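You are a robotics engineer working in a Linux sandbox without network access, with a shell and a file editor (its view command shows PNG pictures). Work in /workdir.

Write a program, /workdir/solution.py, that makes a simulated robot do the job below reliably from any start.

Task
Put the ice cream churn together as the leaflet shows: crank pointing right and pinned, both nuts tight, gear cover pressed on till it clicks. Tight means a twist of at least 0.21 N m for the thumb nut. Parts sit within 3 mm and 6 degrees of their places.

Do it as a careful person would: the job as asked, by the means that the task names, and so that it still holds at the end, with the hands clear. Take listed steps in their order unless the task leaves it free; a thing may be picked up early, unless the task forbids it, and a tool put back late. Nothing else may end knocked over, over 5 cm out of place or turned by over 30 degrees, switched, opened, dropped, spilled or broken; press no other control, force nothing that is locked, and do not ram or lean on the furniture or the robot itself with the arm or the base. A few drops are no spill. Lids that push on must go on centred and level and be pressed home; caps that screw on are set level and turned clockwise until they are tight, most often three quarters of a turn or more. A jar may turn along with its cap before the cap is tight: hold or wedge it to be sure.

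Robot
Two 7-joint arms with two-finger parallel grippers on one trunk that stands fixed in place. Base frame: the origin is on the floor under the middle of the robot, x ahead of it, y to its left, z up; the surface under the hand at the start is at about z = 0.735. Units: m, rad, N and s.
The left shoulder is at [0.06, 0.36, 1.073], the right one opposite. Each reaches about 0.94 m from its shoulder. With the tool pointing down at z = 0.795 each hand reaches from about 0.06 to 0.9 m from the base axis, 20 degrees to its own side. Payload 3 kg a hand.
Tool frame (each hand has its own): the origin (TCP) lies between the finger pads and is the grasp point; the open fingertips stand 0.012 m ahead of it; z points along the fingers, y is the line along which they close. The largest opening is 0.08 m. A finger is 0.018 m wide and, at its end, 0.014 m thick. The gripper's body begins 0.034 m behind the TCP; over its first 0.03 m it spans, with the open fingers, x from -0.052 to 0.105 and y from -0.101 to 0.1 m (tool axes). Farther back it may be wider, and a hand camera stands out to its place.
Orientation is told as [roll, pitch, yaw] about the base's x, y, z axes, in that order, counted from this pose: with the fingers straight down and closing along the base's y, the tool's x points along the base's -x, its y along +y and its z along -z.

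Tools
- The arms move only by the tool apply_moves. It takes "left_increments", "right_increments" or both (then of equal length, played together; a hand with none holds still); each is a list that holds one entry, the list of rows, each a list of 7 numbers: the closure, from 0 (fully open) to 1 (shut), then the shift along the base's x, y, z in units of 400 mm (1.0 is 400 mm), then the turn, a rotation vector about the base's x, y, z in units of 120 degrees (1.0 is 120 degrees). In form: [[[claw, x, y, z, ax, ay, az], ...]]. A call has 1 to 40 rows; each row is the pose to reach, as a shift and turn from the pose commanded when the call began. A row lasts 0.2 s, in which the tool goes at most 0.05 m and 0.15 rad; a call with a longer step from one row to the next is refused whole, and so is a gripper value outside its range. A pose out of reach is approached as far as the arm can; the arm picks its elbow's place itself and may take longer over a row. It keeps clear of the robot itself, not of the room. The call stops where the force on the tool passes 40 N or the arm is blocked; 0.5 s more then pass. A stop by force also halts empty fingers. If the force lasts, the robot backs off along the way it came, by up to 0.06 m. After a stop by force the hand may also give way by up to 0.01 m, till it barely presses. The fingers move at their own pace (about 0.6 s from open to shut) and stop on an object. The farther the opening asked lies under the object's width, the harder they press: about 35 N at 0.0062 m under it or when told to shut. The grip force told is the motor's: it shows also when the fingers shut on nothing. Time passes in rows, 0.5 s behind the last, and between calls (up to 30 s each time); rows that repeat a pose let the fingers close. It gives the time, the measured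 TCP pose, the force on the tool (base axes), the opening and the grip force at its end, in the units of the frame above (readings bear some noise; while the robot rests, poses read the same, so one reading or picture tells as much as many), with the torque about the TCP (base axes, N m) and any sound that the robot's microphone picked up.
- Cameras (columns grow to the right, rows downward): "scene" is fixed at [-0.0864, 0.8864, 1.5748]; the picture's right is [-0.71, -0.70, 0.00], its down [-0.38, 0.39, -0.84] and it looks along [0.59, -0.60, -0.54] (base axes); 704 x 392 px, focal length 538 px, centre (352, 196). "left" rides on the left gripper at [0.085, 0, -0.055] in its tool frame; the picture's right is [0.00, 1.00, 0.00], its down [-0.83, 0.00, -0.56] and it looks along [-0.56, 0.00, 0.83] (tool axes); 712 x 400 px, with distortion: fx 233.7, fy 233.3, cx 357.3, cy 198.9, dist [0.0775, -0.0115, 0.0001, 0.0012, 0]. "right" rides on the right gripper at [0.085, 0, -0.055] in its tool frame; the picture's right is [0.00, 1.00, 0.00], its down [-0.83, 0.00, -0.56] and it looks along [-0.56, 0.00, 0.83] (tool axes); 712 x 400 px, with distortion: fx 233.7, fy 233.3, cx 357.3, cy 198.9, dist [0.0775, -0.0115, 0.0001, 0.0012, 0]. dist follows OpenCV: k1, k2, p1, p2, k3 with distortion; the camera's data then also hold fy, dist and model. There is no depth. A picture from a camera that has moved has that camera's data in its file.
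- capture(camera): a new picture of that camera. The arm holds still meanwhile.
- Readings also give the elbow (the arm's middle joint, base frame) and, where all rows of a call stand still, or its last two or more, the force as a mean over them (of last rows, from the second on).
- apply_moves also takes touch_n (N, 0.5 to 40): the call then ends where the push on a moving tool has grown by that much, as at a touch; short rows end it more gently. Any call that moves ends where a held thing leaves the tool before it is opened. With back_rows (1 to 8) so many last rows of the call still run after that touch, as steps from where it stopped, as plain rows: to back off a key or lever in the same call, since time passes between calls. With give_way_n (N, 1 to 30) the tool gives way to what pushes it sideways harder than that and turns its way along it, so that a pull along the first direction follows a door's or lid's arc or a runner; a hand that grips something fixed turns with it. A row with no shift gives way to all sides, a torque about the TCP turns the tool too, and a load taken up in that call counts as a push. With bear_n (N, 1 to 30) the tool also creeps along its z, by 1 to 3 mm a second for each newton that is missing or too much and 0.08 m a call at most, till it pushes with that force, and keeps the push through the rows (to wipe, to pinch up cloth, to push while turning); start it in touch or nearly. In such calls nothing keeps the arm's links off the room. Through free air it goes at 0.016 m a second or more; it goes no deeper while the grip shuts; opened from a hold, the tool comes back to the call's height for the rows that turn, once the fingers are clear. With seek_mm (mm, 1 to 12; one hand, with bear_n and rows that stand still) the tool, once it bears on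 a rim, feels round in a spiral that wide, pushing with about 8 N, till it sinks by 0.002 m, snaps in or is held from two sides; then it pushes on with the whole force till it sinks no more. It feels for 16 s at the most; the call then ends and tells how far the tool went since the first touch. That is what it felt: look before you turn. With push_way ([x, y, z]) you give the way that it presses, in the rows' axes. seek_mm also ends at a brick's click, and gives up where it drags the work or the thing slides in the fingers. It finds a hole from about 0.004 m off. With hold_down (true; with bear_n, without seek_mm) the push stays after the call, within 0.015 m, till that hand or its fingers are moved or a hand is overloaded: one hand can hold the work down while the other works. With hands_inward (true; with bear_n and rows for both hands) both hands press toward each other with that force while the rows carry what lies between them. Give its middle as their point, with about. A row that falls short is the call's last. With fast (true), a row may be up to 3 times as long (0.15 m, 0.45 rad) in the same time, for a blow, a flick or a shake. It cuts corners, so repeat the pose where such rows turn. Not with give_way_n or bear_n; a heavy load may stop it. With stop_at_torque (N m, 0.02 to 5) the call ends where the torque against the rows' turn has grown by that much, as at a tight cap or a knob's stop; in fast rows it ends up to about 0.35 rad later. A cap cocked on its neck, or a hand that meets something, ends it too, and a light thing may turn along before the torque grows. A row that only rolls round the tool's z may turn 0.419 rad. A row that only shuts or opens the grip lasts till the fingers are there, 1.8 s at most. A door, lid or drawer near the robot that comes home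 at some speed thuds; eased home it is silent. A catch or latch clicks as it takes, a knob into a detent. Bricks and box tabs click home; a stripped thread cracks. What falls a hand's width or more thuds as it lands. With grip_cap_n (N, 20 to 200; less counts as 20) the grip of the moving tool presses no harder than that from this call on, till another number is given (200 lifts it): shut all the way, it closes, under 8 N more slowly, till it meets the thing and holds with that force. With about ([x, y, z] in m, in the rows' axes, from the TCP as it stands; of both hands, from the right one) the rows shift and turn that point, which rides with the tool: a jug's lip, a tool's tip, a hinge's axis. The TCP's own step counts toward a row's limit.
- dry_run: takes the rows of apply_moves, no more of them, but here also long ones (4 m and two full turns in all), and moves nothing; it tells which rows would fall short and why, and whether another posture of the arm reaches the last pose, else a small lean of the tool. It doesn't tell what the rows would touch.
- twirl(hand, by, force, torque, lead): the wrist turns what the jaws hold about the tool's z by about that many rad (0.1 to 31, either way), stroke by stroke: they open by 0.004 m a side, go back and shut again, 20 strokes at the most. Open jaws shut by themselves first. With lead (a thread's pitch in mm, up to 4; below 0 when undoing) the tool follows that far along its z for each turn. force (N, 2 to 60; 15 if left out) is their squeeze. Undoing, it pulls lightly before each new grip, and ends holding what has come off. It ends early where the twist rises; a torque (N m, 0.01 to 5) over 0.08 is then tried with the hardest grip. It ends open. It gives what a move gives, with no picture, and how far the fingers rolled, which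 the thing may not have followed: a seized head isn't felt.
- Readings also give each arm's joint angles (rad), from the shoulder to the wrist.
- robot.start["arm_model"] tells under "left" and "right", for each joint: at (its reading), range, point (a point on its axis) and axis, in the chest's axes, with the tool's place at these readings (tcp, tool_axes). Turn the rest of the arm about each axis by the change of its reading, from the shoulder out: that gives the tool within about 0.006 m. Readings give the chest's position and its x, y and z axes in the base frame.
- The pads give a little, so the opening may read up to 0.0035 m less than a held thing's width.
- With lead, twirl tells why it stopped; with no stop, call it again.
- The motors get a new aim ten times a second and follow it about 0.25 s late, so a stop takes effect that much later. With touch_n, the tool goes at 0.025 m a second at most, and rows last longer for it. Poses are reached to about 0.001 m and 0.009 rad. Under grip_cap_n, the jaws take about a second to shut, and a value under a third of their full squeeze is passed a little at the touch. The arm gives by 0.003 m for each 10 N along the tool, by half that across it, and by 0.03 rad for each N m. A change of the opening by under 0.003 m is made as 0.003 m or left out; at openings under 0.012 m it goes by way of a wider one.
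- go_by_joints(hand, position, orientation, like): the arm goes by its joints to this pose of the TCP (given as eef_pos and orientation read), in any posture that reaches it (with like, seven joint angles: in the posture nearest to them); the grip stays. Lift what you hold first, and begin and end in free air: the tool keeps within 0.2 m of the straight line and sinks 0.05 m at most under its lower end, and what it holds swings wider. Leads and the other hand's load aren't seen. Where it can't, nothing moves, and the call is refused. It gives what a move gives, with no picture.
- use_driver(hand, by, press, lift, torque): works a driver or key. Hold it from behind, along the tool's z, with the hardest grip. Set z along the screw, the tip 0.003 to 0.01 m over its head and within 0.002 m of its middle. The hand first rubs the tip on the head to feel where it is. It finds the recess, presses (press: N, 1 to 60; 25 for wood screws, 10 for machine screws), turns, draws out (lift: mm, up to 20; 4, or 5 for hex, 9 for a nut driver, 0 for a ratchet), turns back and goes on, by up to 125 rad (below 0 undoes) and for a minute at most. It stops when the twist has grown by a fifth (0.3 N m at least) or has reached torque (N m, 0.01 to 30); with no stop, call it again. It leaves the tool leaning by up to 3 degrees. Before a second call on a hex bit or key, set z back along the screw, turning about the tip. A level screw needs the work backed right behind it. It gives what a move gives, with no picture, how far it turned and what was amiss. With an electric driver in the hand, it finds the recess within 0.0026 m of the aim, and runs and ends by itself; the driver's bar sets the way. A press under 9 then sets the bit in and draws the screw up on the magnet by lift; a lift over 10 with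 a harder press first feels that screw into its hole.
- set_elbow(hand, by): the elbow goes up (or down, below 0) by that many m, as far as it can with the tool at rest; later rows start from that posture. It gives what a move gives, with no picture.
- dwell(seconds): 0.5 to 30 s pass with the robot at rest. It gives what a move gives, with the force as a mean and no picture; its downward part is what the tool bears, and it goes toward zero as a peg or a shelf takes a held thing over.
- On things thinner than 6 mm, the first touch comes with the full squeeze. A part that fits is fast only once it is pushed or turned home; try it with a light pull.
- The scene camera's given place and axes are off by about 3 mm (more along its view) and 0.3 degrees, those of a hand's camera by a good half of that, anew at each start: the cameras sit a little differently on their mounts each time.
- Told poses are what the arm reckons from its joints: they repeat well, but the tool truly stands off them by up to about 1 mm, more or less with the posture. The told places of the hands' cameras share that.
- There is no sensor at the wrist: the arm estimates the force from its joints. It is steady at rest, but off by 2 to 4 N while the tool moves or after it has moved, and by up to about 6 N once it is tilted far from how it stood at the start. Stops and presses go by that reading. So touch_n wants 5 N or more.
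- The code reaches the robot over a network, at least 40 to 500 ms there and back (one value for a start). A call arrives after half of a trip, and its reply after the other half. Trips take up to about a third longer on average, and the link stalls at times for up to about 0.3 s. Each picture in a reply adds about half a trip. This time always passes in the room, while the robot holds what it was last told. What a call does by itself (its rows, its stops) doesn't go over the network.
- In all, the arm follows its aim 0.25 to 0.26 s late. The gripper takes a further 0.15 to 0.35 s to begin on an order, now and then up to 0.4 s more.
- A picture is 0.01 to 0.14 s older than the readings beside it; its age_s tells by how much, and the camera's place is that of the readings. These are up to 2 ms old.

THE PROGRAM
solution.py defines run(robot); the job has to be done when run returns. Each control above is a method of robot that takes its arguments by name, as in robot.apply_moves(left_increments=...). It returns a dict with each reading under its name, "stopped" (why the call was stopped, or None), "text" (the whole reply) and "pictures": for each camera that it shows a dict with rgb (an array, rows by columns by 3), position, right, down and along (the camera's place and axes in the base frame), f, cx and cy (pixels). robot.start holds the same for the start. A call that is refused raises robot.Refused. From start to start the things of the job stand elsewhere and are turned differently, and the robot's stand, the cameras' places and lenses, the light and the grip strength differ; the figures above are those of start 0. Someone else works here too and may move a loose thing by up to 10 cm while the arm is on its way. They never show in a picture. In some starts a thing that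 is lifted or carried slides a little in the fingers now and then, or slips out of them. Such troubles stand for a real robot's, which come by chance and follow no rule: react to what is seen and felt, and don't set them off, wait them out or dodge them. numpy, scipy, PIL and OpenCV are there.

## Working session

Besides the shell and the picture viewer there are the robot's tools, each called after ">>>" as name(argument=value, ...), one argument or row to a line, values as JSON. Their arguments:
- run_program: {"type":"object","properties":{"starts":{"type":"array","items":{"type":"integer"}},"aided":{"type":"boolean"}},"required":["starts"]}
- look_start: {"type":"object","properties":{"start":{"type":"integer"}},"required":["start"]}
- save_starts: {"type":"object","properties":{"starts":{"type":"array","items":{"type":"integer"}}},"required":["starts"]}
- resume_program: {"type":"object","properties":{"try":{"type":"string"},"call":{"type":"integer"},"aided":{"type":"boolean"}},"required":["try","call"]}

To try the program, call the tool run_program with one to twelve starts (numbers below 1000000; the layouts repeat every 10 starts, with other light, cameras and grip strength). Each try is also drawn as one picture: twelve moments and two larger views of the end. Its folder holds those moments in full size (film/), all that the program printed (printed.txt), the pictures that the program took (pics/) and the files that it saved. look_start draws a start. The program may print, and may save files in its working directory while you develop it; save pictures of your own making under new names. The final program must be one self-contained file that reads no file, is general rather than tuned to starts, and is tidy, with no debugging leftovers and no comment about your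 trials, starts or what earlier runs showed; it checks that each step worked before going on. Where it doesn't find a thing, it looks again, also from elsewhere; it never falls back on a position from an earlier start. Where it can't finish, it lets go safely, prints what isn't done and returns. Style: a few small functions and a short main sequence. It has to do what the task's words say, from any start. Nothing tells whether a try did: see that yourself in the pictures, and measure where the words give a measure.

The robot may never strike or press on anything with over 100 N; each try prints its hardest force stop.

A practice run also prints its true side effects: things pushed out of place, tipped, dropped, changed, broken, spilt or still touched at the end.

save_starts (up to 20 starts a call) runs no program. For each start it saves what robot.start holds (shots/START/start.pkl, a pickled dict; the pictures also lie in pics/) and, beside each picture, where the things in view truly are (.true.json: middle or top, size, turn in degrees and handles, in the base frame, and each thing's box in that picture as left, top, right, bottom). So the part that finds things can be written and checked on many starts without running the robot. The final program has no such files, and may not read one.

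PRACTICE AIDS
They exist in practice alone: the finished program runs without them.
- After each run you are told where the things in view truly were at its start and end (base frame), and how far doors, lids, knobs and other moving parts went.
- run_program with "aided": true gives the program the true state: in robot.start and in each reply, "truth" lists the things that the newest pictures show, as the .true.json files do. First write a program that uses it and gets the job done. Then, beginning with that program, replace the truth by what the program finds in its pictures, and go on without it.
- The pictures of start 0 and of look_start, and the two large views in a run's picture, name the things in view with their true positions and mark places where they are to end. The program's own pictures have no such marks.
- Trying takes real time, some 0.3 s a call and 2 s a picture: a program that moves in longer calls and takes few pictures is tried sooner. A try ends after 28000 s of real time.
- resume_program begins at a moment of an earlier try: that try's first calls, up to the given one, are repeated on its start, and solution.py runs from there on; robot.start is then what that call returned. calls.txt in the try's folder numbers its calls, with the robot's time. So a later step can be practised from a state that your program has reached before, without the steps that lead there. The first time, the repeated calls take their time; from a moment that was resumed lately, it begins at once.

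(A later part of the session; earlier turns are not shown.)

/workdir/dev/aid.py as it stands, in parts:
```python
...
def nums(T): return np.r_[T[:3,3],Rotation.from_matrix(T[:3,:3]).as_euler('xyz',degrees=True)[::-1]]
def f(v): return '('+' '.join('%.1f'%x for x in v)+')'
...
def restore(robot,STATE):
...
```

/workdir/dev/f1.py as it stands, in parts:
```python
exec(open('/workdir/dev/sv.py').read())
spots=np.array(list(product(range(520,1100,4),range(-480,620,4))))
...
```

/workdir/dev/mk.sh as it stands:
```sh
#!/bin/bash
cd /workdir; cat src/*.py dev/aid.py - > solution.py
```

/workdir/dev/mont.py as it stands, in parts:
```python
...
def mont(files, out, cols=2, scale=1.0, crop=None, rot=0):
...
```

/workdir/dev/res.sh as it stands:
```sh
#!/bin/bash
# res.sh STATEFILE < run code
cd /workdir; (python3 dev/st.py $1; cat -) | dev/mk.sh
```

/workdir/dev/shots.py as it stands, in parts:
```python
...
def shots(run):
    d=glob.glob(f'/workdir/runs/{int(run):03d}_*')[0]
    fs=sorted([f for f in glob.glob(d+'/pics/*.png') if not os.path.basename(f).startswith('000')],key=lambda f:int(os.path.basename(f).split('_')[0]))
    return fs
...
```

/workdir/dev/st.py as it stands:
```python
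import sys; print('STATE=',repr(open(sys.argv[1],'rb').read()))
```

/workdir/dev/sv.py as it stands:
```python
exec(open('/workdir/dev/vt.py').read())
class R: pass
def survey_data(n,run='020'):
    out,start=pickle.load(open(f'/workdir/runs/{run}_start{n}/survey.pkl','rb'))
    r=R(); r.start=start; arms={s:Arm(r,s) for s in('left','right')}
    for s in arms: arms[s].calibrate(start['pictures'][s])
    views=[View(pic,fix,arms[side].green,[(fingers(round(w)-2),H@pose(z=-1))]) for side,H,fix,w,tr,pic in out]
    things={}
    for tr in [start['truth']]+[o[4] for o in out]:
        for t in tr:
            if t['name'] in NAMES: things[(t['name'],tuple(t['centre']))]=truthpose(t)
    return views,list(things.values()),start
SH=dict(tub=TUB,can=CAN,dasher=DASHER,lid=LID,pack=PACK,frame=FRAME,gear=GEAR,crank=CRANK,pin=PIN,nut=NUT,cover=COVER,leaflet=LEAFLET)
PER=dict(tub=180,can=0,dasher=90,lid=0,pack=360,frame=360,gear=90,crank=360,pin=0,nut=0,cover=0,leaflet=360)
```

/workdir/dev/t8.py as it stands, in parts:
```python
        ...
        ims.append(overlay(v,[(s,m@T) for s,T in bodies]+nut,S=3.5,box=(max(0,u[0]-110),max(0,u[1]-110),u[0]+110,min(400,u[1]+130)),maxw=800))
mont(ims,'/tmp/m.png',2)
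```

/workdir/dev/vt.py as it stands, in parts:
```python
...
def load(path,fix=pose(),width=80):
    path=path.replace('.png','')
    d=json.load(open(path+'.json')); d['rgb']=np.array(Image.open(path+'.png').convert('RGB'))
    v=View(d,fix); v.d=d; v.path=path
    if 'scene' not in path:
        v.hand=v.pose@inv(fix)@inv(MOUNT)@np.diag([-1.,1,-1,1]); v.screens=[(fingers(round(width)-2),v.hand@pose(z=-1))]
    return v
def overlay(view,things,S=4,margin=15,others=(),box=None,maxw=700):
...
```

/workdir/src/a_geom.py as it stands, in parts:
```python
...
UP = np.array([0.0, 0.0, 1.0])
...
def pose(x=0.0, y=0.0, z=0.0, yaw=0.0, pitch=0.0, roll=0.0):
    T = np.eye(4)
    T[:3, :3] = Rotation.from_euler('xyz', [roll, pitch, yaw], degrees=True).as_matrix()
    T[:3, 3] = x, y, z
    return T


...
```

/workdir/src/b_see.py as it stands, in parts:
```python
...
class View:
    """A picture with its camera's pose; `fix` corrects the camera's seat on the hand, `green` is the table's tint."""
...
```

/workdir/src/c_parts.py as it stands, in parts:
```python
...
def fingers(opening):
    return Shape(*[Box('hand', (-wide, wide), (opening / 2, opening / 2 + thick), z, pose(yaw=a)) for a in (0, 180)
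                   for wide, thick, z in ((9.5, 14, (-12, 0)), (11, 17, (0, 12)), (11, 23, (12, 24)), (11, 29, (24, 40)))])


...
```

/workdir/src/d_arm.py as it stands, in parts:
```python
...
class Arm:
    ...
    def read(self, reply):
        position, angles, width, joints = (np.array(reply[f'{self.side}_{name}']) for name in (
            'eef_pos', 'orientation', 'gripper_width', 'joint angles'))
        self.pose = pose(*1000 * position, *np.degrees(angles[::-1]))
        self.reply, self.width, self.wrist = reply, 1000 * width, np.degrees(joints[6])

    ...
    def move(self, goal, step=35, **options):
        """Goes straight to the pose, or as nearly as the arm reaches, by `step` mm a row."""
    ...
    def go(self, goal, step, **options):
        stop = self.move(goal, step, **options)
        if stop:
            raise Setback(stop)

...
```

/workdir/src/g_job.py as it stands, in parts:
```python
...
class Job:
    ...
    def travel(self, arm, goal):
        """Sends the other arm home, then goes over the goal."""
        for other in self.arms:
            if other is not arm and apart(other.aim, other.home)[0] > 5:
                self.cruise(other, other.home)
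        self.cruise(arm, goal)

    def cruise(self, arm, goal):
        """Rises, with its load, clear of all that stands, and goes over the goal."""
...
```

>>> run_program(
  starts=[4],
  aided=true,
)

```text
start 4: the program ran to its end; ended at 1570 s after 608 calls; force stops 0; side effects: none; picture: runs/021_start4/film.png
truly, at the start (base frame, m): churn tub middle [0.759, 0.11, 0.809], turned -93.0 degrees; cream can middle [0.874, 0.291, 0.784], turned -111.0 degrees; churn dasher middle [0.864, 0.406, 0.799], turned -97.0 degrees; can lid middle [0.723, 0.325, 0.746], turned -97.0 degrees; freezer pack middle [0.745, 0.451, 0.79], turned -94.0 degrees; freezer pack middle [0.641, 0.463, 0.79], turned -65.0 degrees; gear frame middle [0.86, -0.161, 0.745], turned -103.0 degrees; drive gear middle [0.706, -0.281, 0.748], turned -108.0 degrees; churn crank middle [0.621, -0.136, 0.747], turned -88.0 degrees; crank pin middle [0.625, -0.065, 0.753], turned -90.0 degrees; thumb nut middle [0.603, 0.309, 0.744], turned -89.0 degrees; thumb nut middle [0.602, 0.237, 0.744], turned -81.0 degrees; gear cover middle [0.62, -0.256, 0.747], turned -70.0 degrees
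truly, at the end (base frame, m): churn tub middle [0.724, 0.087, 0.809], turned -90.0 degrees; cream can middle [0.725, 0.087, 0.798], turned -118.0 degrees; churn dasher middle [0.725, 0.086, 0.817], turned -136.0 degrees; can lid middle [0.725, 0.086, 0.851], turned 157.0 degrees; freezer pack middle [0.673, 0.086, 0.804], turned 90.0 degrees; freezer pack middle [0.774, 0.087, 0.804], turned -90.0 degrees; gear frame middle [0.693, 0.086, 0.873], turned -90.0 degrees; drive gear middle [0.658, -0.339, 0.748], turned -108.0 degrees; churn crank middle [0.621, -0.136, 0.747], turned -88.0 degrees; crank pin middle [0.625, -0.065, 0.753], turned -90.0 degrees; thumb nut middle [0.724, -0.01, 0.88], turned -133.0 degrees; thumb nut middle [0.724, 0.184, 0.88], turned -93.0 degrees; gear cover middle [0.62, -0.256, 0.747], turned -70.0 degrees
gear: the gear does not go in
gear: the gear does not go in
gear: the gear does not go in
gear: the gear does not go in
gear: something has been moved
gear: the gear is not where it was
gear: the gear does not go in
Not done: gear, cover, crank, pin
```

```bash
cd /workdir; cut -c1-150 runs/021_start4/log.txt | sed 's/the force on the tool changed by as much as w/TOUCH/' | head -175
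```

```text
#0 ===== tub t=0 cpu 1
#13   meas tub q0.70 d (1.7 -0.7 0.0 -0.1) true-est (-1.3 -0.3 -0.2) yaw 0 tilt 0/0
#16   meas tub q0.67 d (-0.0 -0.1 0.0 -0.1) true-est (-1.3 -0.3 -0.2) yaw 0 tilt 0/0
#31 find tub (724.2 86.2 735.0 0.6 0.0 0.0)
#31 ===== can t=84 cpu 37
#31 take can left (874.5 292.2 822.4 -38.1 -8.0 -0.0) cost 3.3
#34   meas can q0.67 d (0.3 0.3 0.0 -0.0) true-est (-0.9 -1.2 -0.0) yaw 0 tilt 0/0
#37   meas can q0.62 d (0.1 -0.2 0.0 -0.0) true-est (-0.8 -1.1 -0.0) yaw 0 tilt 0/0
#41   meas can q0.58 d (-0.1 0.2 0.0 -0.0) true-est (0.1 -0.2 -0.0) yaw 0 tilt 0/0
#42   took w75.6
#46   held can q0.61 d (0.1 0.1 0.5 -0.0 0.3 0.1) true-est (-0.2 -1.1 -0.6) yaw 0 tilt 0/0
#46   churn q0.74 d (1.6 -0.2 0.0 -0.2)
#49     l (726.0 85.9 836.3 -44.7 -8.1 0.3) F (-1.1 -1.1 -2.6) w75.6 TOUCH 
#49   in can (0.1 0.4 0.4 0.1 0.3 0.2)
#52   meas can q0.64 d (-0.6 0.2 -0.0 0.0) true-est (-0.9 -1.4 -0.4) yaw 0 tilt 0/0
#52 ===== dasher t=140 cpu 39
#52 take dasher left (865.2 406.7 855.5 -6.4 -8.0 0.0) cost 1.0
#55   meas dasher q0.76 d (0.2 0.2 0.0 -0.5) true-est (-0.9 -0.5 1.0) yaw -0 tilt 0/0
#58   meas dasher q0.75 d (0.1 0.0 0.0 -0.0) true-est (-0.9 -0.5 1.0) yaw -0 tilt 0/0
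#62   meas dasher q0.71 d (0.1 -0.3 0.0 0.1) true-est (-0.8 -0.8 1.0) yaw -0 tilt 0/0
#63   took w8.4
#67   held dasher q0.71 d (-0.0 -0.2 -0.0 0.1 0.0 -0.0) true-est (-1.6 0.3 0.4) yaw 0 tilt 1/0
#67   churn q0.72 d (0.1 -0.0 0.0 0.1)
#70   in dasher (-1.0 0.2 -0.5 0.2 0.2 0.2)
#73   meas dasher q0.68 d (0.3 0.7 0.0 -0.1) true-est (-0.8 0.5 1.2) yaw 0 tilt 0/0
#73 ===== lid t=181 cpu 42
#73 take lid left (723.5 326.1 759.0 76.6 0.0 0.0) cost 1.4
#76   meas lid q0.77 d (0.1 0.1 0.0 -0.0) true-est (-0.4 -1.1 -0.0) yaw 0 tilt 0/0
#79   meas lid q0.72 d (-0.5 0.3 0.0 -0.0) true-est (-0.5 -0.6 -0.0) yaw 0 tilt 0/0
#83   meas lid q0.60 d (0.3 0.0 0.0 0.0) true-est (-0.3 -0.8 -0.0) yaw 0 tilt 0/0
#84   took w25.2
#88   held lid q0.70 d (0.3 0.2 -0.2 -0.0 0.4 0.3) true-est (-0.9 -0.3 0.7) yaw 0 tilt 0/1
#88   churn q0.64 d (-0.3 0.2 0.0 -0.1)
#90     l (726.1 86.8 864.0 -29.6 -0.6 -0.7) F (-1.7 0.8 -0.6) w25.2 TOUCH 
#90   in lid (0.2 0.2 -0.6 -0.2 0.3 -0.1)
#93   meas lid q0.67 d (0.0 -0.1 0.0 -0.0) true-est (-0.8 -0.6 0.3) yaw 0 tilt 0/0
#93 ===== pack t=223 cpu 44
#93 take pack left (651.7 468.1 841.0 25.3 0.0 0.0) cost 2.3
#96   meas pack q0.67 d (-0.5 0.2 0.0 0.1) true-est (45.0 21.1 0.2) yaw -0 tilt 0/0
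#99   meas pack q0.64 d (0.1 -0.0 0.0 0.1) true-est (44.9 21.2 0.2) yaw -1 tilt 0/0
#103   meas pack q0.51 d (0.0 0.2 0.0 0.2) true-est (44.8 21.2 0.2) yaw 0 tilt 0/0
#104   took w22.4
#108   held pack q0.51 d (-0.1 0.0 0.0 -0.0 0.0 -0.0) true-est (50.2 -0.3 0.5) yaw -0 tilt 0/0
#108   churn q0.75 d (-0.3 0.4 0.0 -0.2)
#111     l (785.9 87.1 855.2 0.1 -0.6 0.1) F (0.8 -0.1 -1.0) w22.4 TOUCH 
#111   in pack (0.8 0.5 0.0 0.3 -0.3 0.1)
#114   meas pack q0.76 d (-0.9 -0.3 0.0 -0.2) true-est (50.1 -0.5 0.5) yaw -0 tilt 0/0
#114 ===== pack t=265 cpu 46
#114 take pack left (756.3 451.4 841.0 -4.3 0.0 0.0) cost 3.4
#117   meas pack q0.67 d (-0.7 0.1 0.0 0.1) true-est (50.2 -5.0 0.2) yaw 0 tilt 0/0
#120   meas pack q0.61 d (0.1 -0.2 0.0 -0.0) true-est (50.1 -4.8 0.2) yaw 0 tilt 0/0
#124   meas pack q0.52 d (0.0 -0.8 0.0 -0.2) true-est (50.1 -4.2 0.2) yaw 0 tilt 0/0
#125   took w22.4
#130   held pack q0.59 d (-0.4 0.4 1.9 -0.0 -0.2 0.4) true-est (-50.6 -0.8 -1.6) yaw -0 tilt 0/0
#130   churn q0.72 d (-0.5 -1.1 0.0 0.2)
#133     l (663.8 84.6 855.2 -179.5 0.6 -0.4) F (0.8 0.9 -2.9) w22.4 TOUCH 
#133   in pack (0.1 0.9 1.8 -0.1 0.3 0.2)
#136   meas pack q0.52 d (-0.5 -0.5 -0.0 -0.2) true-est (50.2 1.3 -1.9) yaw 180 tilt 0/0
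#136 ===== frame t=311 cpu 48
#136 take frame right (853.7 -159.3 751.6 -12.4 -16.0 0.0) cost 2.2
#141   meas frame q0.85 d (0.7 -0.5 0.0 -0.1) true-est (-1.3 0.5 -0.3) yaw -0 tilt 0/0
#144   meas frame q0.67 d (-0.5 0.1 0.0 -0.0) true-est (-0.9 0.2 -0.3) yaw -0 tilt 0/0
#148   meas frame q0.54 d (-1.5 0.8 0.0 0.3) true-est (0.4 -0.7 0.7) yaw -1 tilt 0/0
#149   took w21.6
#153   held frame q0.71 d (0.7 -0.4 -1.5 -0.2 -0.1 -0.2) true-est (-0.9 -0.5 1.3) yaw -0 tilt 0/0
#153   churn q0.56 d (-0.9 0.4 0.0 0.4)
#155   in frame (0.9 0.1 -1.2 -0.1 -0.1 -0.1)
#158   meas frame q0.75 d (0.6 -0.4 -0.0 -0.0) true-est (-1.6 -0.2 1.0) yaw -1 tilt 0/0
#158 ===== nut t=321 cpu 51
#158 take nut left (601.8 236.7 752.0 -13.8 0.0 0.0) cost 0.0
#162   meas nut q0.78 d (1.4 -0.1 0.0 0.0) true-est (-0.5 -0.9 -0.0) yaw 0 tilt 0/0
#165   meas nut q0.67 d (-0.3 -0.0 0.0 0.0) true-est (-0.4 -0.7 -0.0) yaw 0 tilt 0/0
#169   meas nut q0.59 d (0.3 -0.4 0.0 0.0) true-est (-0.9 -0.7 -0.0) yaw 0 tilt 0/0
#170   took w27.2
#174   held nut q0.69 d (-0.1 -0.1 -0.1 0.0 1.4 -0.0) true-est (-0.6 -0.7 0.3) yaw 0 tilt 0/1
#174   churn q0.74 d (0.9 0.3 0.0 -0.3)
#176     l (725.8 183.4 900.6 -14.6 -1.7 -0.3) F (-1.5 0.2 0.0) w27.2 TOUCH 
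#177   BEAR 8 moved (0.1 -0.1 0.0)
#180   held nut q0.67 d (0.0 0.0 -0.0 -0.0 0.0 -0.0) true-est (0.2 -0.8 0.6) yaw 0 tilt 1/0
#180   churn q0.71 d (0.1 -0.0 0.0 -0.0)
#182     l (724.2 183.1 898.8 -14.6 -1.6 0.1) F (0.0 0.5 -1.7) w27.2 TOUCH 
#183   BEAR 8 moved (0.1 0.1 -3.0)
#183   in nut (-0.3 1.4 1.2 0.0 -0.2 -0.2)
#184     l (724.0 183.3 891.9 124.9 1.1 0.1) F (0.2 2.9 -2.3) w42.8  {'fingers rolled': 19.548, 'strokes': 7}
#188   churn q0.66 d (-0.0 0.1 0.0 -0.3)
#188   meas nut q0.56 d (-0.0 0.1 0.1 -0.0) true-est (-2.2 0.1 2.7) yaw 0 tilt 0/0
#190     l (723.0 183.3 885.0 134.6 -0.5 -0.4) F (-0.4 1.2 0.8) w43.2  {'fingers rolled': 19.373, 'strokes': 7}
#194   churn q0.62 d (0.0 -0.2 -0.0 0.2)
#194   meas nut q0.56 d (-0.0 -0.0 -0.6 -0.0) true-est (-1.8 0.4 2.0) yaw 0 tilt 0/0
#196     l (722.8 185.3 886.7 135.1 0.8 0.0) F (0.1 2.7 -1.6) w42.4  {'fingers rolled': 14.137, 'strokes': 7}
#200   churn q0.64 d (-0.0 1.4 0.0 0.2)
#200   meas nut q0.61 d (-0.0 0.0 -0.7 0.0) true-est (-2.5 -0.1 2.1) yaw 0 tilt 0/0
#202     l (724.1 185.0 886.0 -24.7 0.2 -0.0) F (-0.6 -0.1 0.6) w42.4 the twist at the wrist rose to the torque ask {'fingers rolled': 4.363, 'strokes
#205   churn q0.62 d (-0.0 0.6 0.0 0.0)
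#205   meas nut q0.58 d (-0.0 0.0 -0.7 -0.0) true-est (-2.4 -0.7 2.1) yaw 0 tilt 0/0
#205 ===== nut t=670 cpu 54
#205 take nut left (602.6 310.2 752.0 -1.8 0.0 0.0) cost 0.0
#207   meas nut q0.75 d (-0.1 0.5 0.0 0.0) true-est (0.2 -0.8 -0.0) yaw 0 tilt 0/0
#210   meas nut q0.67 d (0.1 -0.0 0.0 0.0) true-est (0.3 -0.8 -0.0) yaw 0 tilt 0/0
#214   meas nut q0.56 d (-0.2 -0.1 0.0 0.0) true-est (0.1 -1.0 -0.0) yaw 0 tilt 0/0
#215   took w27.2
#219   held nut q0.53 d (-0.0 0.0 0.0 0.0 0.0 0.0) true-est (-0.8 -0.1 0.5) yaw 0 tilt 0/0
#219   churn q0.75 d (0.6 -0.4 0.0 -0.3)
#221     l (726.0 -9.4 899.0 -29.8 -0.1 -0.1) F (-2.0 1.9 -0.8) w27.2 TOUCH 
#222   BEAR 8 moved (-1.1 0.4 -3.7)
#222   in nut (1.6 -0.2 1.1 -0.0 -0.1 -0.2)
#223     l (724.9 -9.0 889.6 120.7 0.3 -0.3) F (-0.4 1.0 -1.1) w43.2  {'fingers rolled': 19.373, 'strokes': 7}
#227   churn q0.65 d (-0.0 -0.2 0.0 -0.1)
#227   meas nut q0.55 d (-0.0 -0.0 0.2 0.0) true-est (-1.7 0.0 2.4) yaw 0 tilt 0/0
#229     l (725.5 -10.0 883.9 129.1 -0.5 0.0) F (-0.6 2.6 -1.7) w42.0  {'fingers rolled': 19.199, 'strokes': 7}
#233   churn q0.63 d (0.2 0.2 0.0 -0.2)
#233   meas nut q0.59 d (-0.0 0.0 -0.7 -0.0) true-est (-1.5 -0.2 1.7) yaw 0 tilt 0/0
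#235     l (724.3 -9.7 886.8 -147.4 0.2 0.0) F (-0.7 1.2 -1.4) w42.8 the twist at the wrist rose to the torque ask {'fingers rolled': 6.231, 'strokes'
#238   churn q0.62 d (-0.3 -0.7 0.0 -0.4)
#238   meas nut q0.57 d (-0.0 -0.0 -0.6 0.0) true-est (-1.6 0.5 1.6) yaw 0 tilt 0/0
#238 ===== gear t=905 cpu 56
#238 take gear right (706.6 -280.1 762.5 11.9 -8.0 0.0) cost 0.6
#241   meas gear q0.67 d (-0.6 0.5 0.0 0.2) true-est (0.0 -0.5 -0.1) yaw -0 tilt 0/0
#244   meas gear q0.68 d (-0.1 0.4 0.0 0.0) true-est (0.5 -0.5 -0.1) yaw -0 tilt 0/0
#248   meas gear q0.60 d (0.4 1.0 0.0 -0.3) true-est (1.3 -0.2 -0.1) yaw 0 tilt 0/0
#249   took w16.8
#253   held gear q0.67 d (0.0 0.0 -0.0 -0.0 0.0 0.0) true-est (1.6 0.1 -0.3) yaw -0 tilt 0/0
#253   churn q0.63 d (-2.1 -0.2 0.0 0.6)
#255     r (724.9 87.6 910.6 30.1 -8.2 0.0) F (-2.5 -0.8 -0.4) w16.8 TOUCH 
#256   BEAR 8 moved (-1.0 -1.1 -3.9)
#259   held gear q0.71 d (0.7 -0.0 -1.2 0.1 0.1 -0.1) true-est (0.5 0.2 1.3) yaw -0 tilt 1/0
#259   churn q0.61 d (-0.3 -0.4 0.0 0.1)
#261     r (724.7 86.1 906.7 30.2 -8.1 0.2) F (-2.3 -0.1 -0.4) w16.8 TOUCH 
#262   BEAR 8 moved (-0.3 0.1 -0.2)
#265   held gear q0.71 d (0.1 -0.0 0.0 0.0 0.0 -0.0) true-est (0.8 -0.3 1.2) yaw -0 tilt 1/0
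#265   churn q0.61 d (-0.0 0.1 0.0 -0.0)
#267     r (725.3 86.3 906.8 33.7 -8.0 0.2) F (-2.1 -0.3 1.5) w16.8 TOUCH 
#268   BEAR 8 moved (0.4 -0.3 -0.1)
#271   held gear q0.65 d (0.1 0.0 0.0 -0.0 0.0 -0.0) true-est (0.1 -0.2 1.5) yaw -0 tilt 1/0
#271   churn q0.59 d (0.2 0.1 0.0 0.0)
#273     r (723.3 86.0 906.9 26.5 -8.1 -0.2) F (-0.6 -0.6 0.7) w16.8 TOUCH 
#274   BEAR 8 moved (-0.1 0.4 -0.3)
#277   held gear q0.69 d (0.1 0.0 0.0 -0.0 0.0 0.0) true-est (0.5 0.0 0.6) yaw 0 tilt 0/0
#277   churn q0.58 d (-0.4 -0.1 0.0 -0.0)
#279     r (723.7 85.8 906.4 26.2 -8.0 0.1) F (0.6 -1.6 1.5) w16.8 TOUCH 
#280   BEAR 8 moved (0.0 0.1 0.0)
#283   held gear q0.68 d (-0.0 -0.1 0.0 0.1 0.0 0.0) true-est (0.5 -0.2 1.3) yaw -0 tilt 1/1
#283   churn q0.61 d (0.2 -0.1 0.0 -0.1)
#285     r (723.6 85.5 906.6 34.3 -7.7 0.1) F (-0.9 1.0 1.7) w16.8 TOUCH 
#286   BEAR 8 moved (0.2 0.3 -0.2)
#289   held gear q0.63 d (0.0 0.2 0.0 -0.2 0.0 -0.0) true-est (0.0 -0.0 1.4) yaw 0 tilt 0/0
#289   churn q0.59 d (-0.1 0.2 0.0 0.1)
#291     r (726.6 85.5 911.1 38.0 -8.2 -0.3) F (-1.9 0.4 -1.3) w16.8 TOUCH 
#292   BEAR 8 moved (-0.1 0.2 -0.3)
#295   held gear q0.71 d (0.0 0.0 0.8 0.1 -0.3 -0.1) true-est (0.8 -0.3 1.1) yaw -0 tilt 0/0
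#295   churn q0.59 d (-0.1 0.0 0.0 0.0)
#297     r (721.5 85.9 910.4 22.2 -7.6 0.4) F (-0.1 2.3 0.9) w16.8 TOUCH 
#298   BEAR 8 moved (-0.4 -0.8 -0.2)
#299 RECOVER <run_path>.Setback: the gear does not go in
#299 PUT DOWN gear (704.7 -279.8 735.1 71.7 0.0 0.0)
#303   held gear q0.69 d (0.8 0.0 -0.5 -0.2 5.6 -0.0) true-est (0.5 -0.7 0.6) yaw 1 tilt 6/6
#304     r (703.9 -281.0 762.5 11.9 -12.4 0.2) F (-2.2 0.2 -0.6) w16.8 TOUCH 
#307 take gear right (704.4 -280.6 762.5 11.5 -8.0 0.0) cost 0.6
#310   meas gear q0.69 d (-0.2 -0.2 0.0 0.3) true-est (0.5 -0.2 -0.1) yaw 0 tilt 0/0
#313   meas gear q0.67 d (-0.3 0.5 0.0 -0.1) true-est (1.1 -0.1 -0.1) yaw 0 tilt 0/0
#317   meas gear q0.60 d (-0.1 0.8 0.0 -0.0) true-est (1.9 -0.2 -0.1) yaw 0 tilt 0/0
#318   took w16.8
#322   held gear q0.72 d (0.8 -0.3 -0.8 -0.1 -0.3 -0.3) true-est (0.7 0.5 1.2) yaw -0 tilt 1/1
#322   churn q0.61 d (0.2 -0.2 0.0 -0.0)
#324     r (723.5 86.1 906.8 30.4 -8.4 -0.2) F (-2.3 1.1 0.2) w16.8 TOUCH 
#325   BEAR 8 moved (0.1 0.1 -0.1)
#328   held gear q0.66 d (-0.0 0.2 0.0 -0.1 0.0 -0.0) true-est (0.4 0.6 0.9) yaw -0 tilt 1/0
#328   churn q0.60 d (-0.0 0.1 0.0 -0.0)
#330     r (723.5 85.7 906.8 30.3 -8.2 -0.1) F (-2.2 -0.4 -0.5) w16.8 TOUCH 
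#331   BEAR 8 moved (-0.1 0.0 0.0)
#334   held gear q0.68 d (-0.1 0.0 0.0 -0.0 0.0 0.0) true-est (0.7 -0.5 1.2) yaw 0 tilt 1/0
#334   churn q0.60 d (-0.0 0.0 0.0 0.0)
#336     r (724.4 85.6 906.8 34.5 -7.8 -0.3) F (-3.0 1.0 2.4) w16.8 TOUCH 
#337   BEAR 8 moved (-0.1 -0.3 -0.1)
#340   held gear q0.66 d (-0.1 -0.1 0.0 0.1 0.0 -0.0) true-est (0.0 0.0 0.2) yaw 1 tilt 0/1
```

```bash
cd /workdir; cat > dev/lv.py <<'EOF'
exec(open('/workdir/dev/sv.py').read())
def rundir(r): return glob.glob(f'/workdir/runs/{r}*')[0]
def recs(r): return pickle.load(open(rundir(r)+'/views.pkl','rb'))
def pics(r): return sorted([f for f in glob.glob(rundir(r)+'/pics/*.png') if not os.path.basename(f).startswith('000')],key=lambda f:int(os.path.basename(f).split('_')[0]))
def getview(r,n):
    R_=recs(r); i=[x[0] for x in R_].index(n); _,side,H,fix,green,w,tr,parts=R_[i]
    path=pics(r)[i-len(R_)][:-4]; d=json.load(open(path+'.json')); d['rgb']=np.array(Image.open(path+'.png').convert('RGB'))
    v=View(d,fix,green,[(fingers(round(w)-2),H@pose(z=-1))]); v.hand=H; v.parts=parts; v.truth=tr
    v.bodies=[(SH[a],T) for a,T,lost,b in parts if not lost]
    return v
def show(r,ns,box=(0,0,712,400),S=1,cols=2,over=False):
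    ims=[]
    for n in ns:
        v=getview(r,n); ims.append(overlay(v,v.bodies,S,box=box,maxw=2000) if over else cv2.resize(v.image[box[1]:box[3],box[0]:box[2]],None,fx=S,fy=S,interpolation=cv2.INTER_CUBIC).clip(0,255).astype(np.uint8))
    mont(ims,'/tmp/m.png',cols)
EOF
python3 - <<'EOF'
exec(open('/workdir/dev/lv.py').read())
print(len(recs('021')),len(pics('021')))
print([(r[0],t['yaw']) for r in recs('021')[:75] for t in r[6] if t['name']=='churn dasher'])
show('021',[73,93,158,253],(270,90,445,300),2,4)
EOF
```

```text
129 129
[(3, -97.0), (5, -97.0), (8, -97.0), (10, -97.0), (13, -97.0), (16, -97.0), (24, -97.0), (26, -97.0), (29, -97.0), (31, -97.0), (34, -97.0), (37, -97.0), (41, -97.0), (46, -97.0), (52, -97.0), (55, -97.0), (58, -97.0), (62, -97.0), (67, -134.0), (73, -134.0), (76, -134.0), (79, -134.0), (83, -134.0), (88, -134.0), (93, -134.0), (96, -134.0), (99, -134.0), (103, -134.0), (108, -134.0), (114, -134.0), (117, -134.0), (120, -134.0), (124, -134.0), (130, -134.0), (136, -134.0), (141, -134.0), (144, -134.0), (148, -134.0), (153, -134.0), (158, -134.0), (162, -134.0), (165, -134.0), (169, -134.0), (174, -134.0), (180, -134.0), (188, -135.0), (194, -135.0), (200, -134.0), (205, -134.0), (207, -134.0), (210, -134.0), (214, -134.0), (219, -134.0), (227, -135.0), (233, -135.0), (238, -135.0), (241, -135.0), (244, -135.0), (248, -135.0), (253, -135.0), (259, -135.0), (265, -135.0), (271, -135.0), (277, -135.0), (283, -135.0), (289, -135.0), (295, -135.0), (303, -135.0), (307, -135.0), (310, -135.0), (313, -135.0), (317, -135.0), (322, -135.0), (328, -135.0), (334, -135.0)]
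```

View /tmp/m.png

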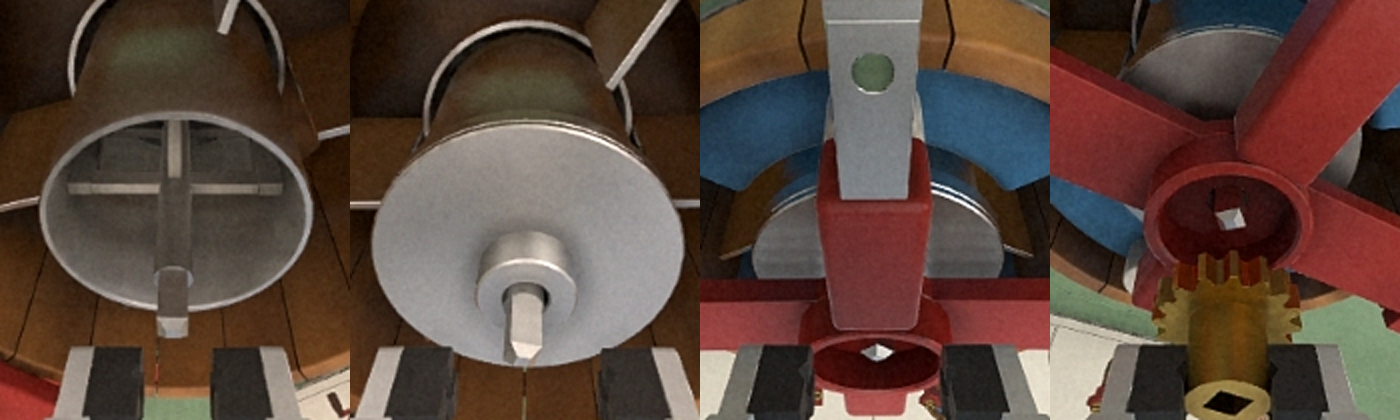

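```bash
cd /workdir; bash dev/res.sh runs/021_start4/state_158.pkl <<'EOF'
def run(robot):
    job,i=restore(robot,STATE); rng=np.random.default_rng(1)
    for arm,y in zip(job.arms,(183,-10)):
        arm.opening=40
        for k in range(5):
            goal=pose(724,y,935,rng.uniform(-40,40)); out=[]
            job.travel(arm,pose(*rng.normal(size=2)*60,0)@goal); job.cruise(arm,goal)
            arm.go(pose(z=19)@goal,15); out.append(arm.pose[:3,3]-goal[:3,3]-19*UP)
            arm.go(goal,4); out.append(arm.pose[:3,3]-goal[:3,3])
            off=np.zeros(3)
            if k>=2:
                for _ in range(2):
                    off-=out[-1]*[1,1,0]; arm.go(pose(*off)@goal,4); out.append(arm.pose[:3,3]-goal[:3,3])
            for z in (-4,-10):
                arm.move(pose(*off)@pose(z=z)@goal,1.1,touch_n=6); out.append(arm.pose[:3,3]-goal[:3,3]-z*UP)
            print(arm.side[0],*map(f,out),f(nums(arm.pose)[4:]))
EOF
```

```text
(no output)
```

>>> resume_program(
  try="021_start4",
  call=158,
  aided=true,
)

```text
start 4: the program ran to its end; ended at 489 s after 75 calls; force stops 0; side effects: none; picture: runs/022_start4/film.png
truly, at the start (base frame, m): churn tub middle [0.759, 0.11, 0.809], turned -93.0 degrees; cream can middle [0.874, 0.291, 0.784], turned -111.0 degrees; churn dasher middle [0.864, 0.406, 0.799], turned -97.0 degrees; can lid middle [0.723, 0.325, 0.746], turned -97.0 degrees; freezer pack middle [0.745, 0.451, 0.79], turned -94.0 degrees; freezer pack middle [0.641, 0.463, 0.79], turned -65.0 degrees; gear frame middle [0.86, -0.161, 0.745], turned -103.0 degrees; drive gear middle [0.706, -0.281, 0.748], turned -108.0 degrees; churn crank middle [0.621, -0.136, 0.747], turned -88.0 degrees; crank pin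 middle [0.625, -0.065, 0.753], turned -90.0 degrees; thumb nut middle [0.603, 0.309, 0.744], turned -89.0 degrees; thumb nut middle [0.602, 0.237, 0.744], turned -81.0 degrees; gear cover middle [0.62, -0.256, 0.747], turned -70.0 degrees
truly, at the end (base frame, m): churn tub middle [0.724, 0.086, 0.809], turned -90.0 degrees; cream can middle [0.725, 0.086, 0.798], turned -118.0 degrees; churn dasher middle [0.725, 0.086, 0.817], turned -134.0 degrees; can lid middle [0.725, 0.086, 0.851], turned 157.0 degrees; freezer pack middle [0.674, 0.085, 0.804], turned 90.0 degrees; freezer pack middle [0.775, 0.086, 0.804], turned -90.0 degrees; gear frame middle [0.694, 0.085, 0.873], turned -90.0 degrees; drive gear middle [0.706, -0.281, 0.748], turned -108.0 degrees; churn crank middle [0.621, -0.136, 0.747], turned -88.0 degrees; crank pin middle [0.625, -0.065, 0.753], turned -90.0 degrees; thumb nut middle [0.603, 0.309, 0.744], turned -89.0 degrees; thumb nut middle [0.602, 0.237, 0.744], turned -81.0 degrees; gear cover middle [0.62, -0.256, 0.747], turned -70.0 degrees; leaflet middle [1.093, 0.127, 0.868], turned -88.0 degrees
l (-0.2 0.3 0.1) (-0.2 0.4 -0.1) (-0.1 0.1 0.5) (0.2 0.2 0.0) (-0.3 -0.2)
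l (-0.6 0.6 -0.5) (-0.3 0.9 0.0) (-0.1 0.8 0.2) (0.2 0.8 0.2) (-0.2 -0.2)
l (-0.2 0.4 -0.1) (0.0 0.6 -0.2) (0.1 0.7 0.1) (0.1 -0.7 -0.2) (-0.3 -0.9 -0.4) (-0.1 -0.6 0.3) (-0.1 -0.1)
l (-0.5 -0.5 0.2) (-0.2 0.0 -0.5) (-0.2 0.1 -0.2) (-0.2 0.1 -0.3) (0.0 0.2 0.2) (0.0 0.3 -0.1) (-0.1 0.1)
l (0.1 0.4 0.2) (0.0 0.5 -0.1) (0.2 -0.1 0.1) (0.2 -0.1 0.0) (-0.5 -0.3 -0.2) (-0.4 -0.5 -0.3) (-0.2 -0.1)
r (0.9 -0.1 -0.1) (0.8 0.1 -0.4) (1.1 0.1 0.0) (1.1 0.3 0.1) (-0.2 -0.0)
r (0.7 0.0 -0.5) (0.9 0.4 -0.3) (0.7 0.5 -0.1) (0.5 0.7 -0.2) (0.1 -0.2)
r (0.4 0.2 -0.4) (0.7 0.1 0.0) (0.7 0.1 -0.2) (-0.2 -0.2 -0.2) (-0.3 -0.3 0.0) (-0.3 0.8 -0.2) (0.0 -0.1)
r (0.9 0.1 -0.4) (0.7 0.4 0.3) (0.0 0.2 0.3) (0.0 0.3 0.2) (-0.1 -0.1 -0.6) (0.0 -0.1 -0.4) (0.0 -0.1)
r (0.7 0.3 -0.1) (0.5 0.3 -0.1) (0.6 0.3 0.1) (-0.6 0.0 0.2) (-0.5 0.2 0.2) (-0.1 0.3 0.4) (0.0 0.0)
```

```bash
cd /workdir && ls -la . src dev && wc -l src/*.py
```

```text
.:
total 112
drwxr-xr-x  9 agent agent  4096 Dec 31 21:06 .
drwxr-xr-x 22 root  root   4096 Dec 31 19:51 ..
drwxr-xr-x  2 agent agent  4096 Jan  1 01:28 dev
drwxr-xr-x  2 agent agent  4096 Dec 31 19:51 pics
drwxr-xr-x 34 agent agent  4096 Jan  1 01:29 runs
drwxr-xr-x 42 agent agent  4096 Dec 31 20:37 shots
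-rw-r--r--  1 agent agent 71104 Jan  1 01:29 solution.py
drwxr-xr-x  2 agent agent  4096 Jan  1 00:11 src
drwxr-xr-x  3 agent agent  4096 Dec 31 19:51 start0
drwxr-xr-x  2 agent agent  4096 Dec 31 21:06 states

dev:
total 124
drwxr-xr-x 2 agent agent 4096 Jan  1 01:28 .
drwxr-xr-x 9 agent agent 4096 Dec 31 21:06 ..
-rw-r--r-- 1 agent agent 4933 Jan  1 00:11 aid.py
-rw-r--r-- 1 agent agent 2793 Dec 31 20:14 base0.py
-rw-r--r-- 1 agent agent 4093 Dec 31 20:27 base1.py
-rw-r--r-- 1 agent agent 3330 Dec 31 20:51 bundle.py
-rw-r--r-- 1 agent agent 1816 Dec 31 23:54 c1.py
-rw-r--r-- 1 agent agent 2669 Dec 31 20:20 camtools.py
-rw-r--r-- 1 agent agent 3598 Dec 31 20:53 exp.py
-rw-r--r-- 1 agent agent 1725 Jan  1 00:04 f1.py
-rw-r--r-- 1 agent agent 1064 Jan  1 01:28 lv.py
-rwxr-xr-x 1 agent agent   65 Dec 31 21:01 mk.sh
-rw-r--r-- 1 agent agent 1026 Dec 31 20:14 mont.py
-rwxr-xr-x 1 agent agent   97 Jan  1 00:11 res.sh
-rw-r--r-- 1 agent agent 4738 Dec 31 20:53 shapes0.py
-rw-r--r-- 1 agent agent  773 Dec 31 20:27 shots.py
-rw-r--r-- 1 agent agent   64 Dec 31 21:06 st.py
-rw-r--r-- 1 agent agent  867 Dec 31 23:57 sv.py
-rw-r--r-- 1 agent agent  457 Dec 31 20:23 t1.py
-rw-r--r-- 1 agent agent  649 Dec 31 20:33 t2.py
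-rw-r--r-- 1 agent agent 2038 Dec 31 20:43 t3.py
-rw-r--r-- 1 agent agent  585 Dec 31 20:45 t4.py
-rw-r--r-- 1 agent agent 1112 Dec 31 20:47 t5.py
-rw-r--r-- 1 agent agent 1110 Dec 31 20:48 t6.py
-rw-r--r-- 1 agent agent  968 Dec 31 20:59 t7.py
-rw-r--r-- 1 agent agent 1194 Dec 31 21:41 t8.py
-rwxr-xr-x 1 agent agent   95 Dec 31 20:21 tail.sh
-rw-r--r-- 1 agent agent 2383 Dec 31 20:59 vt.py
-rw-r--r-- 1 agent agent 1506 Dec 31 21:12 x1.py

src:
total 76
drwxr-xr-x 2 agent agent  4096 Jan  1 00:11 .
drwxr-xr-x 9 agent agent  4096 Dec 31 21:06 ..
-rw-r--r-- 1 agent agent  7365 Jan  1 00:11 a_geom.py
-rw-r--r-- 1 agent agent 13923 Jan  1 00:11 b_see.py
-rw-r--r-- 1 agent agent  6690 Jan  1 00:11 c_parts.py
-rw-r--r-- 1 agent agent  5231 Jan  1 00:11 d_arm.py
-rw-r--r-- 1 agent agent  3447 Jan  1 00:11 e_plan.py
-rw-r--r-- 1 agent agent  4878 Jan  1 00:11 f_bench.py
-rw-r--r-- 1 agent agent 13399 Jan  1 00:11 g_job.py
  171 src/a_geom.py
  240 src/b_see.py
  130 src/c_parts.py
  108 src/d_arm.py
   83 src/e_plan.py
   90 src/f_bench.py
  304 src/g_job.py
 1126 total
```

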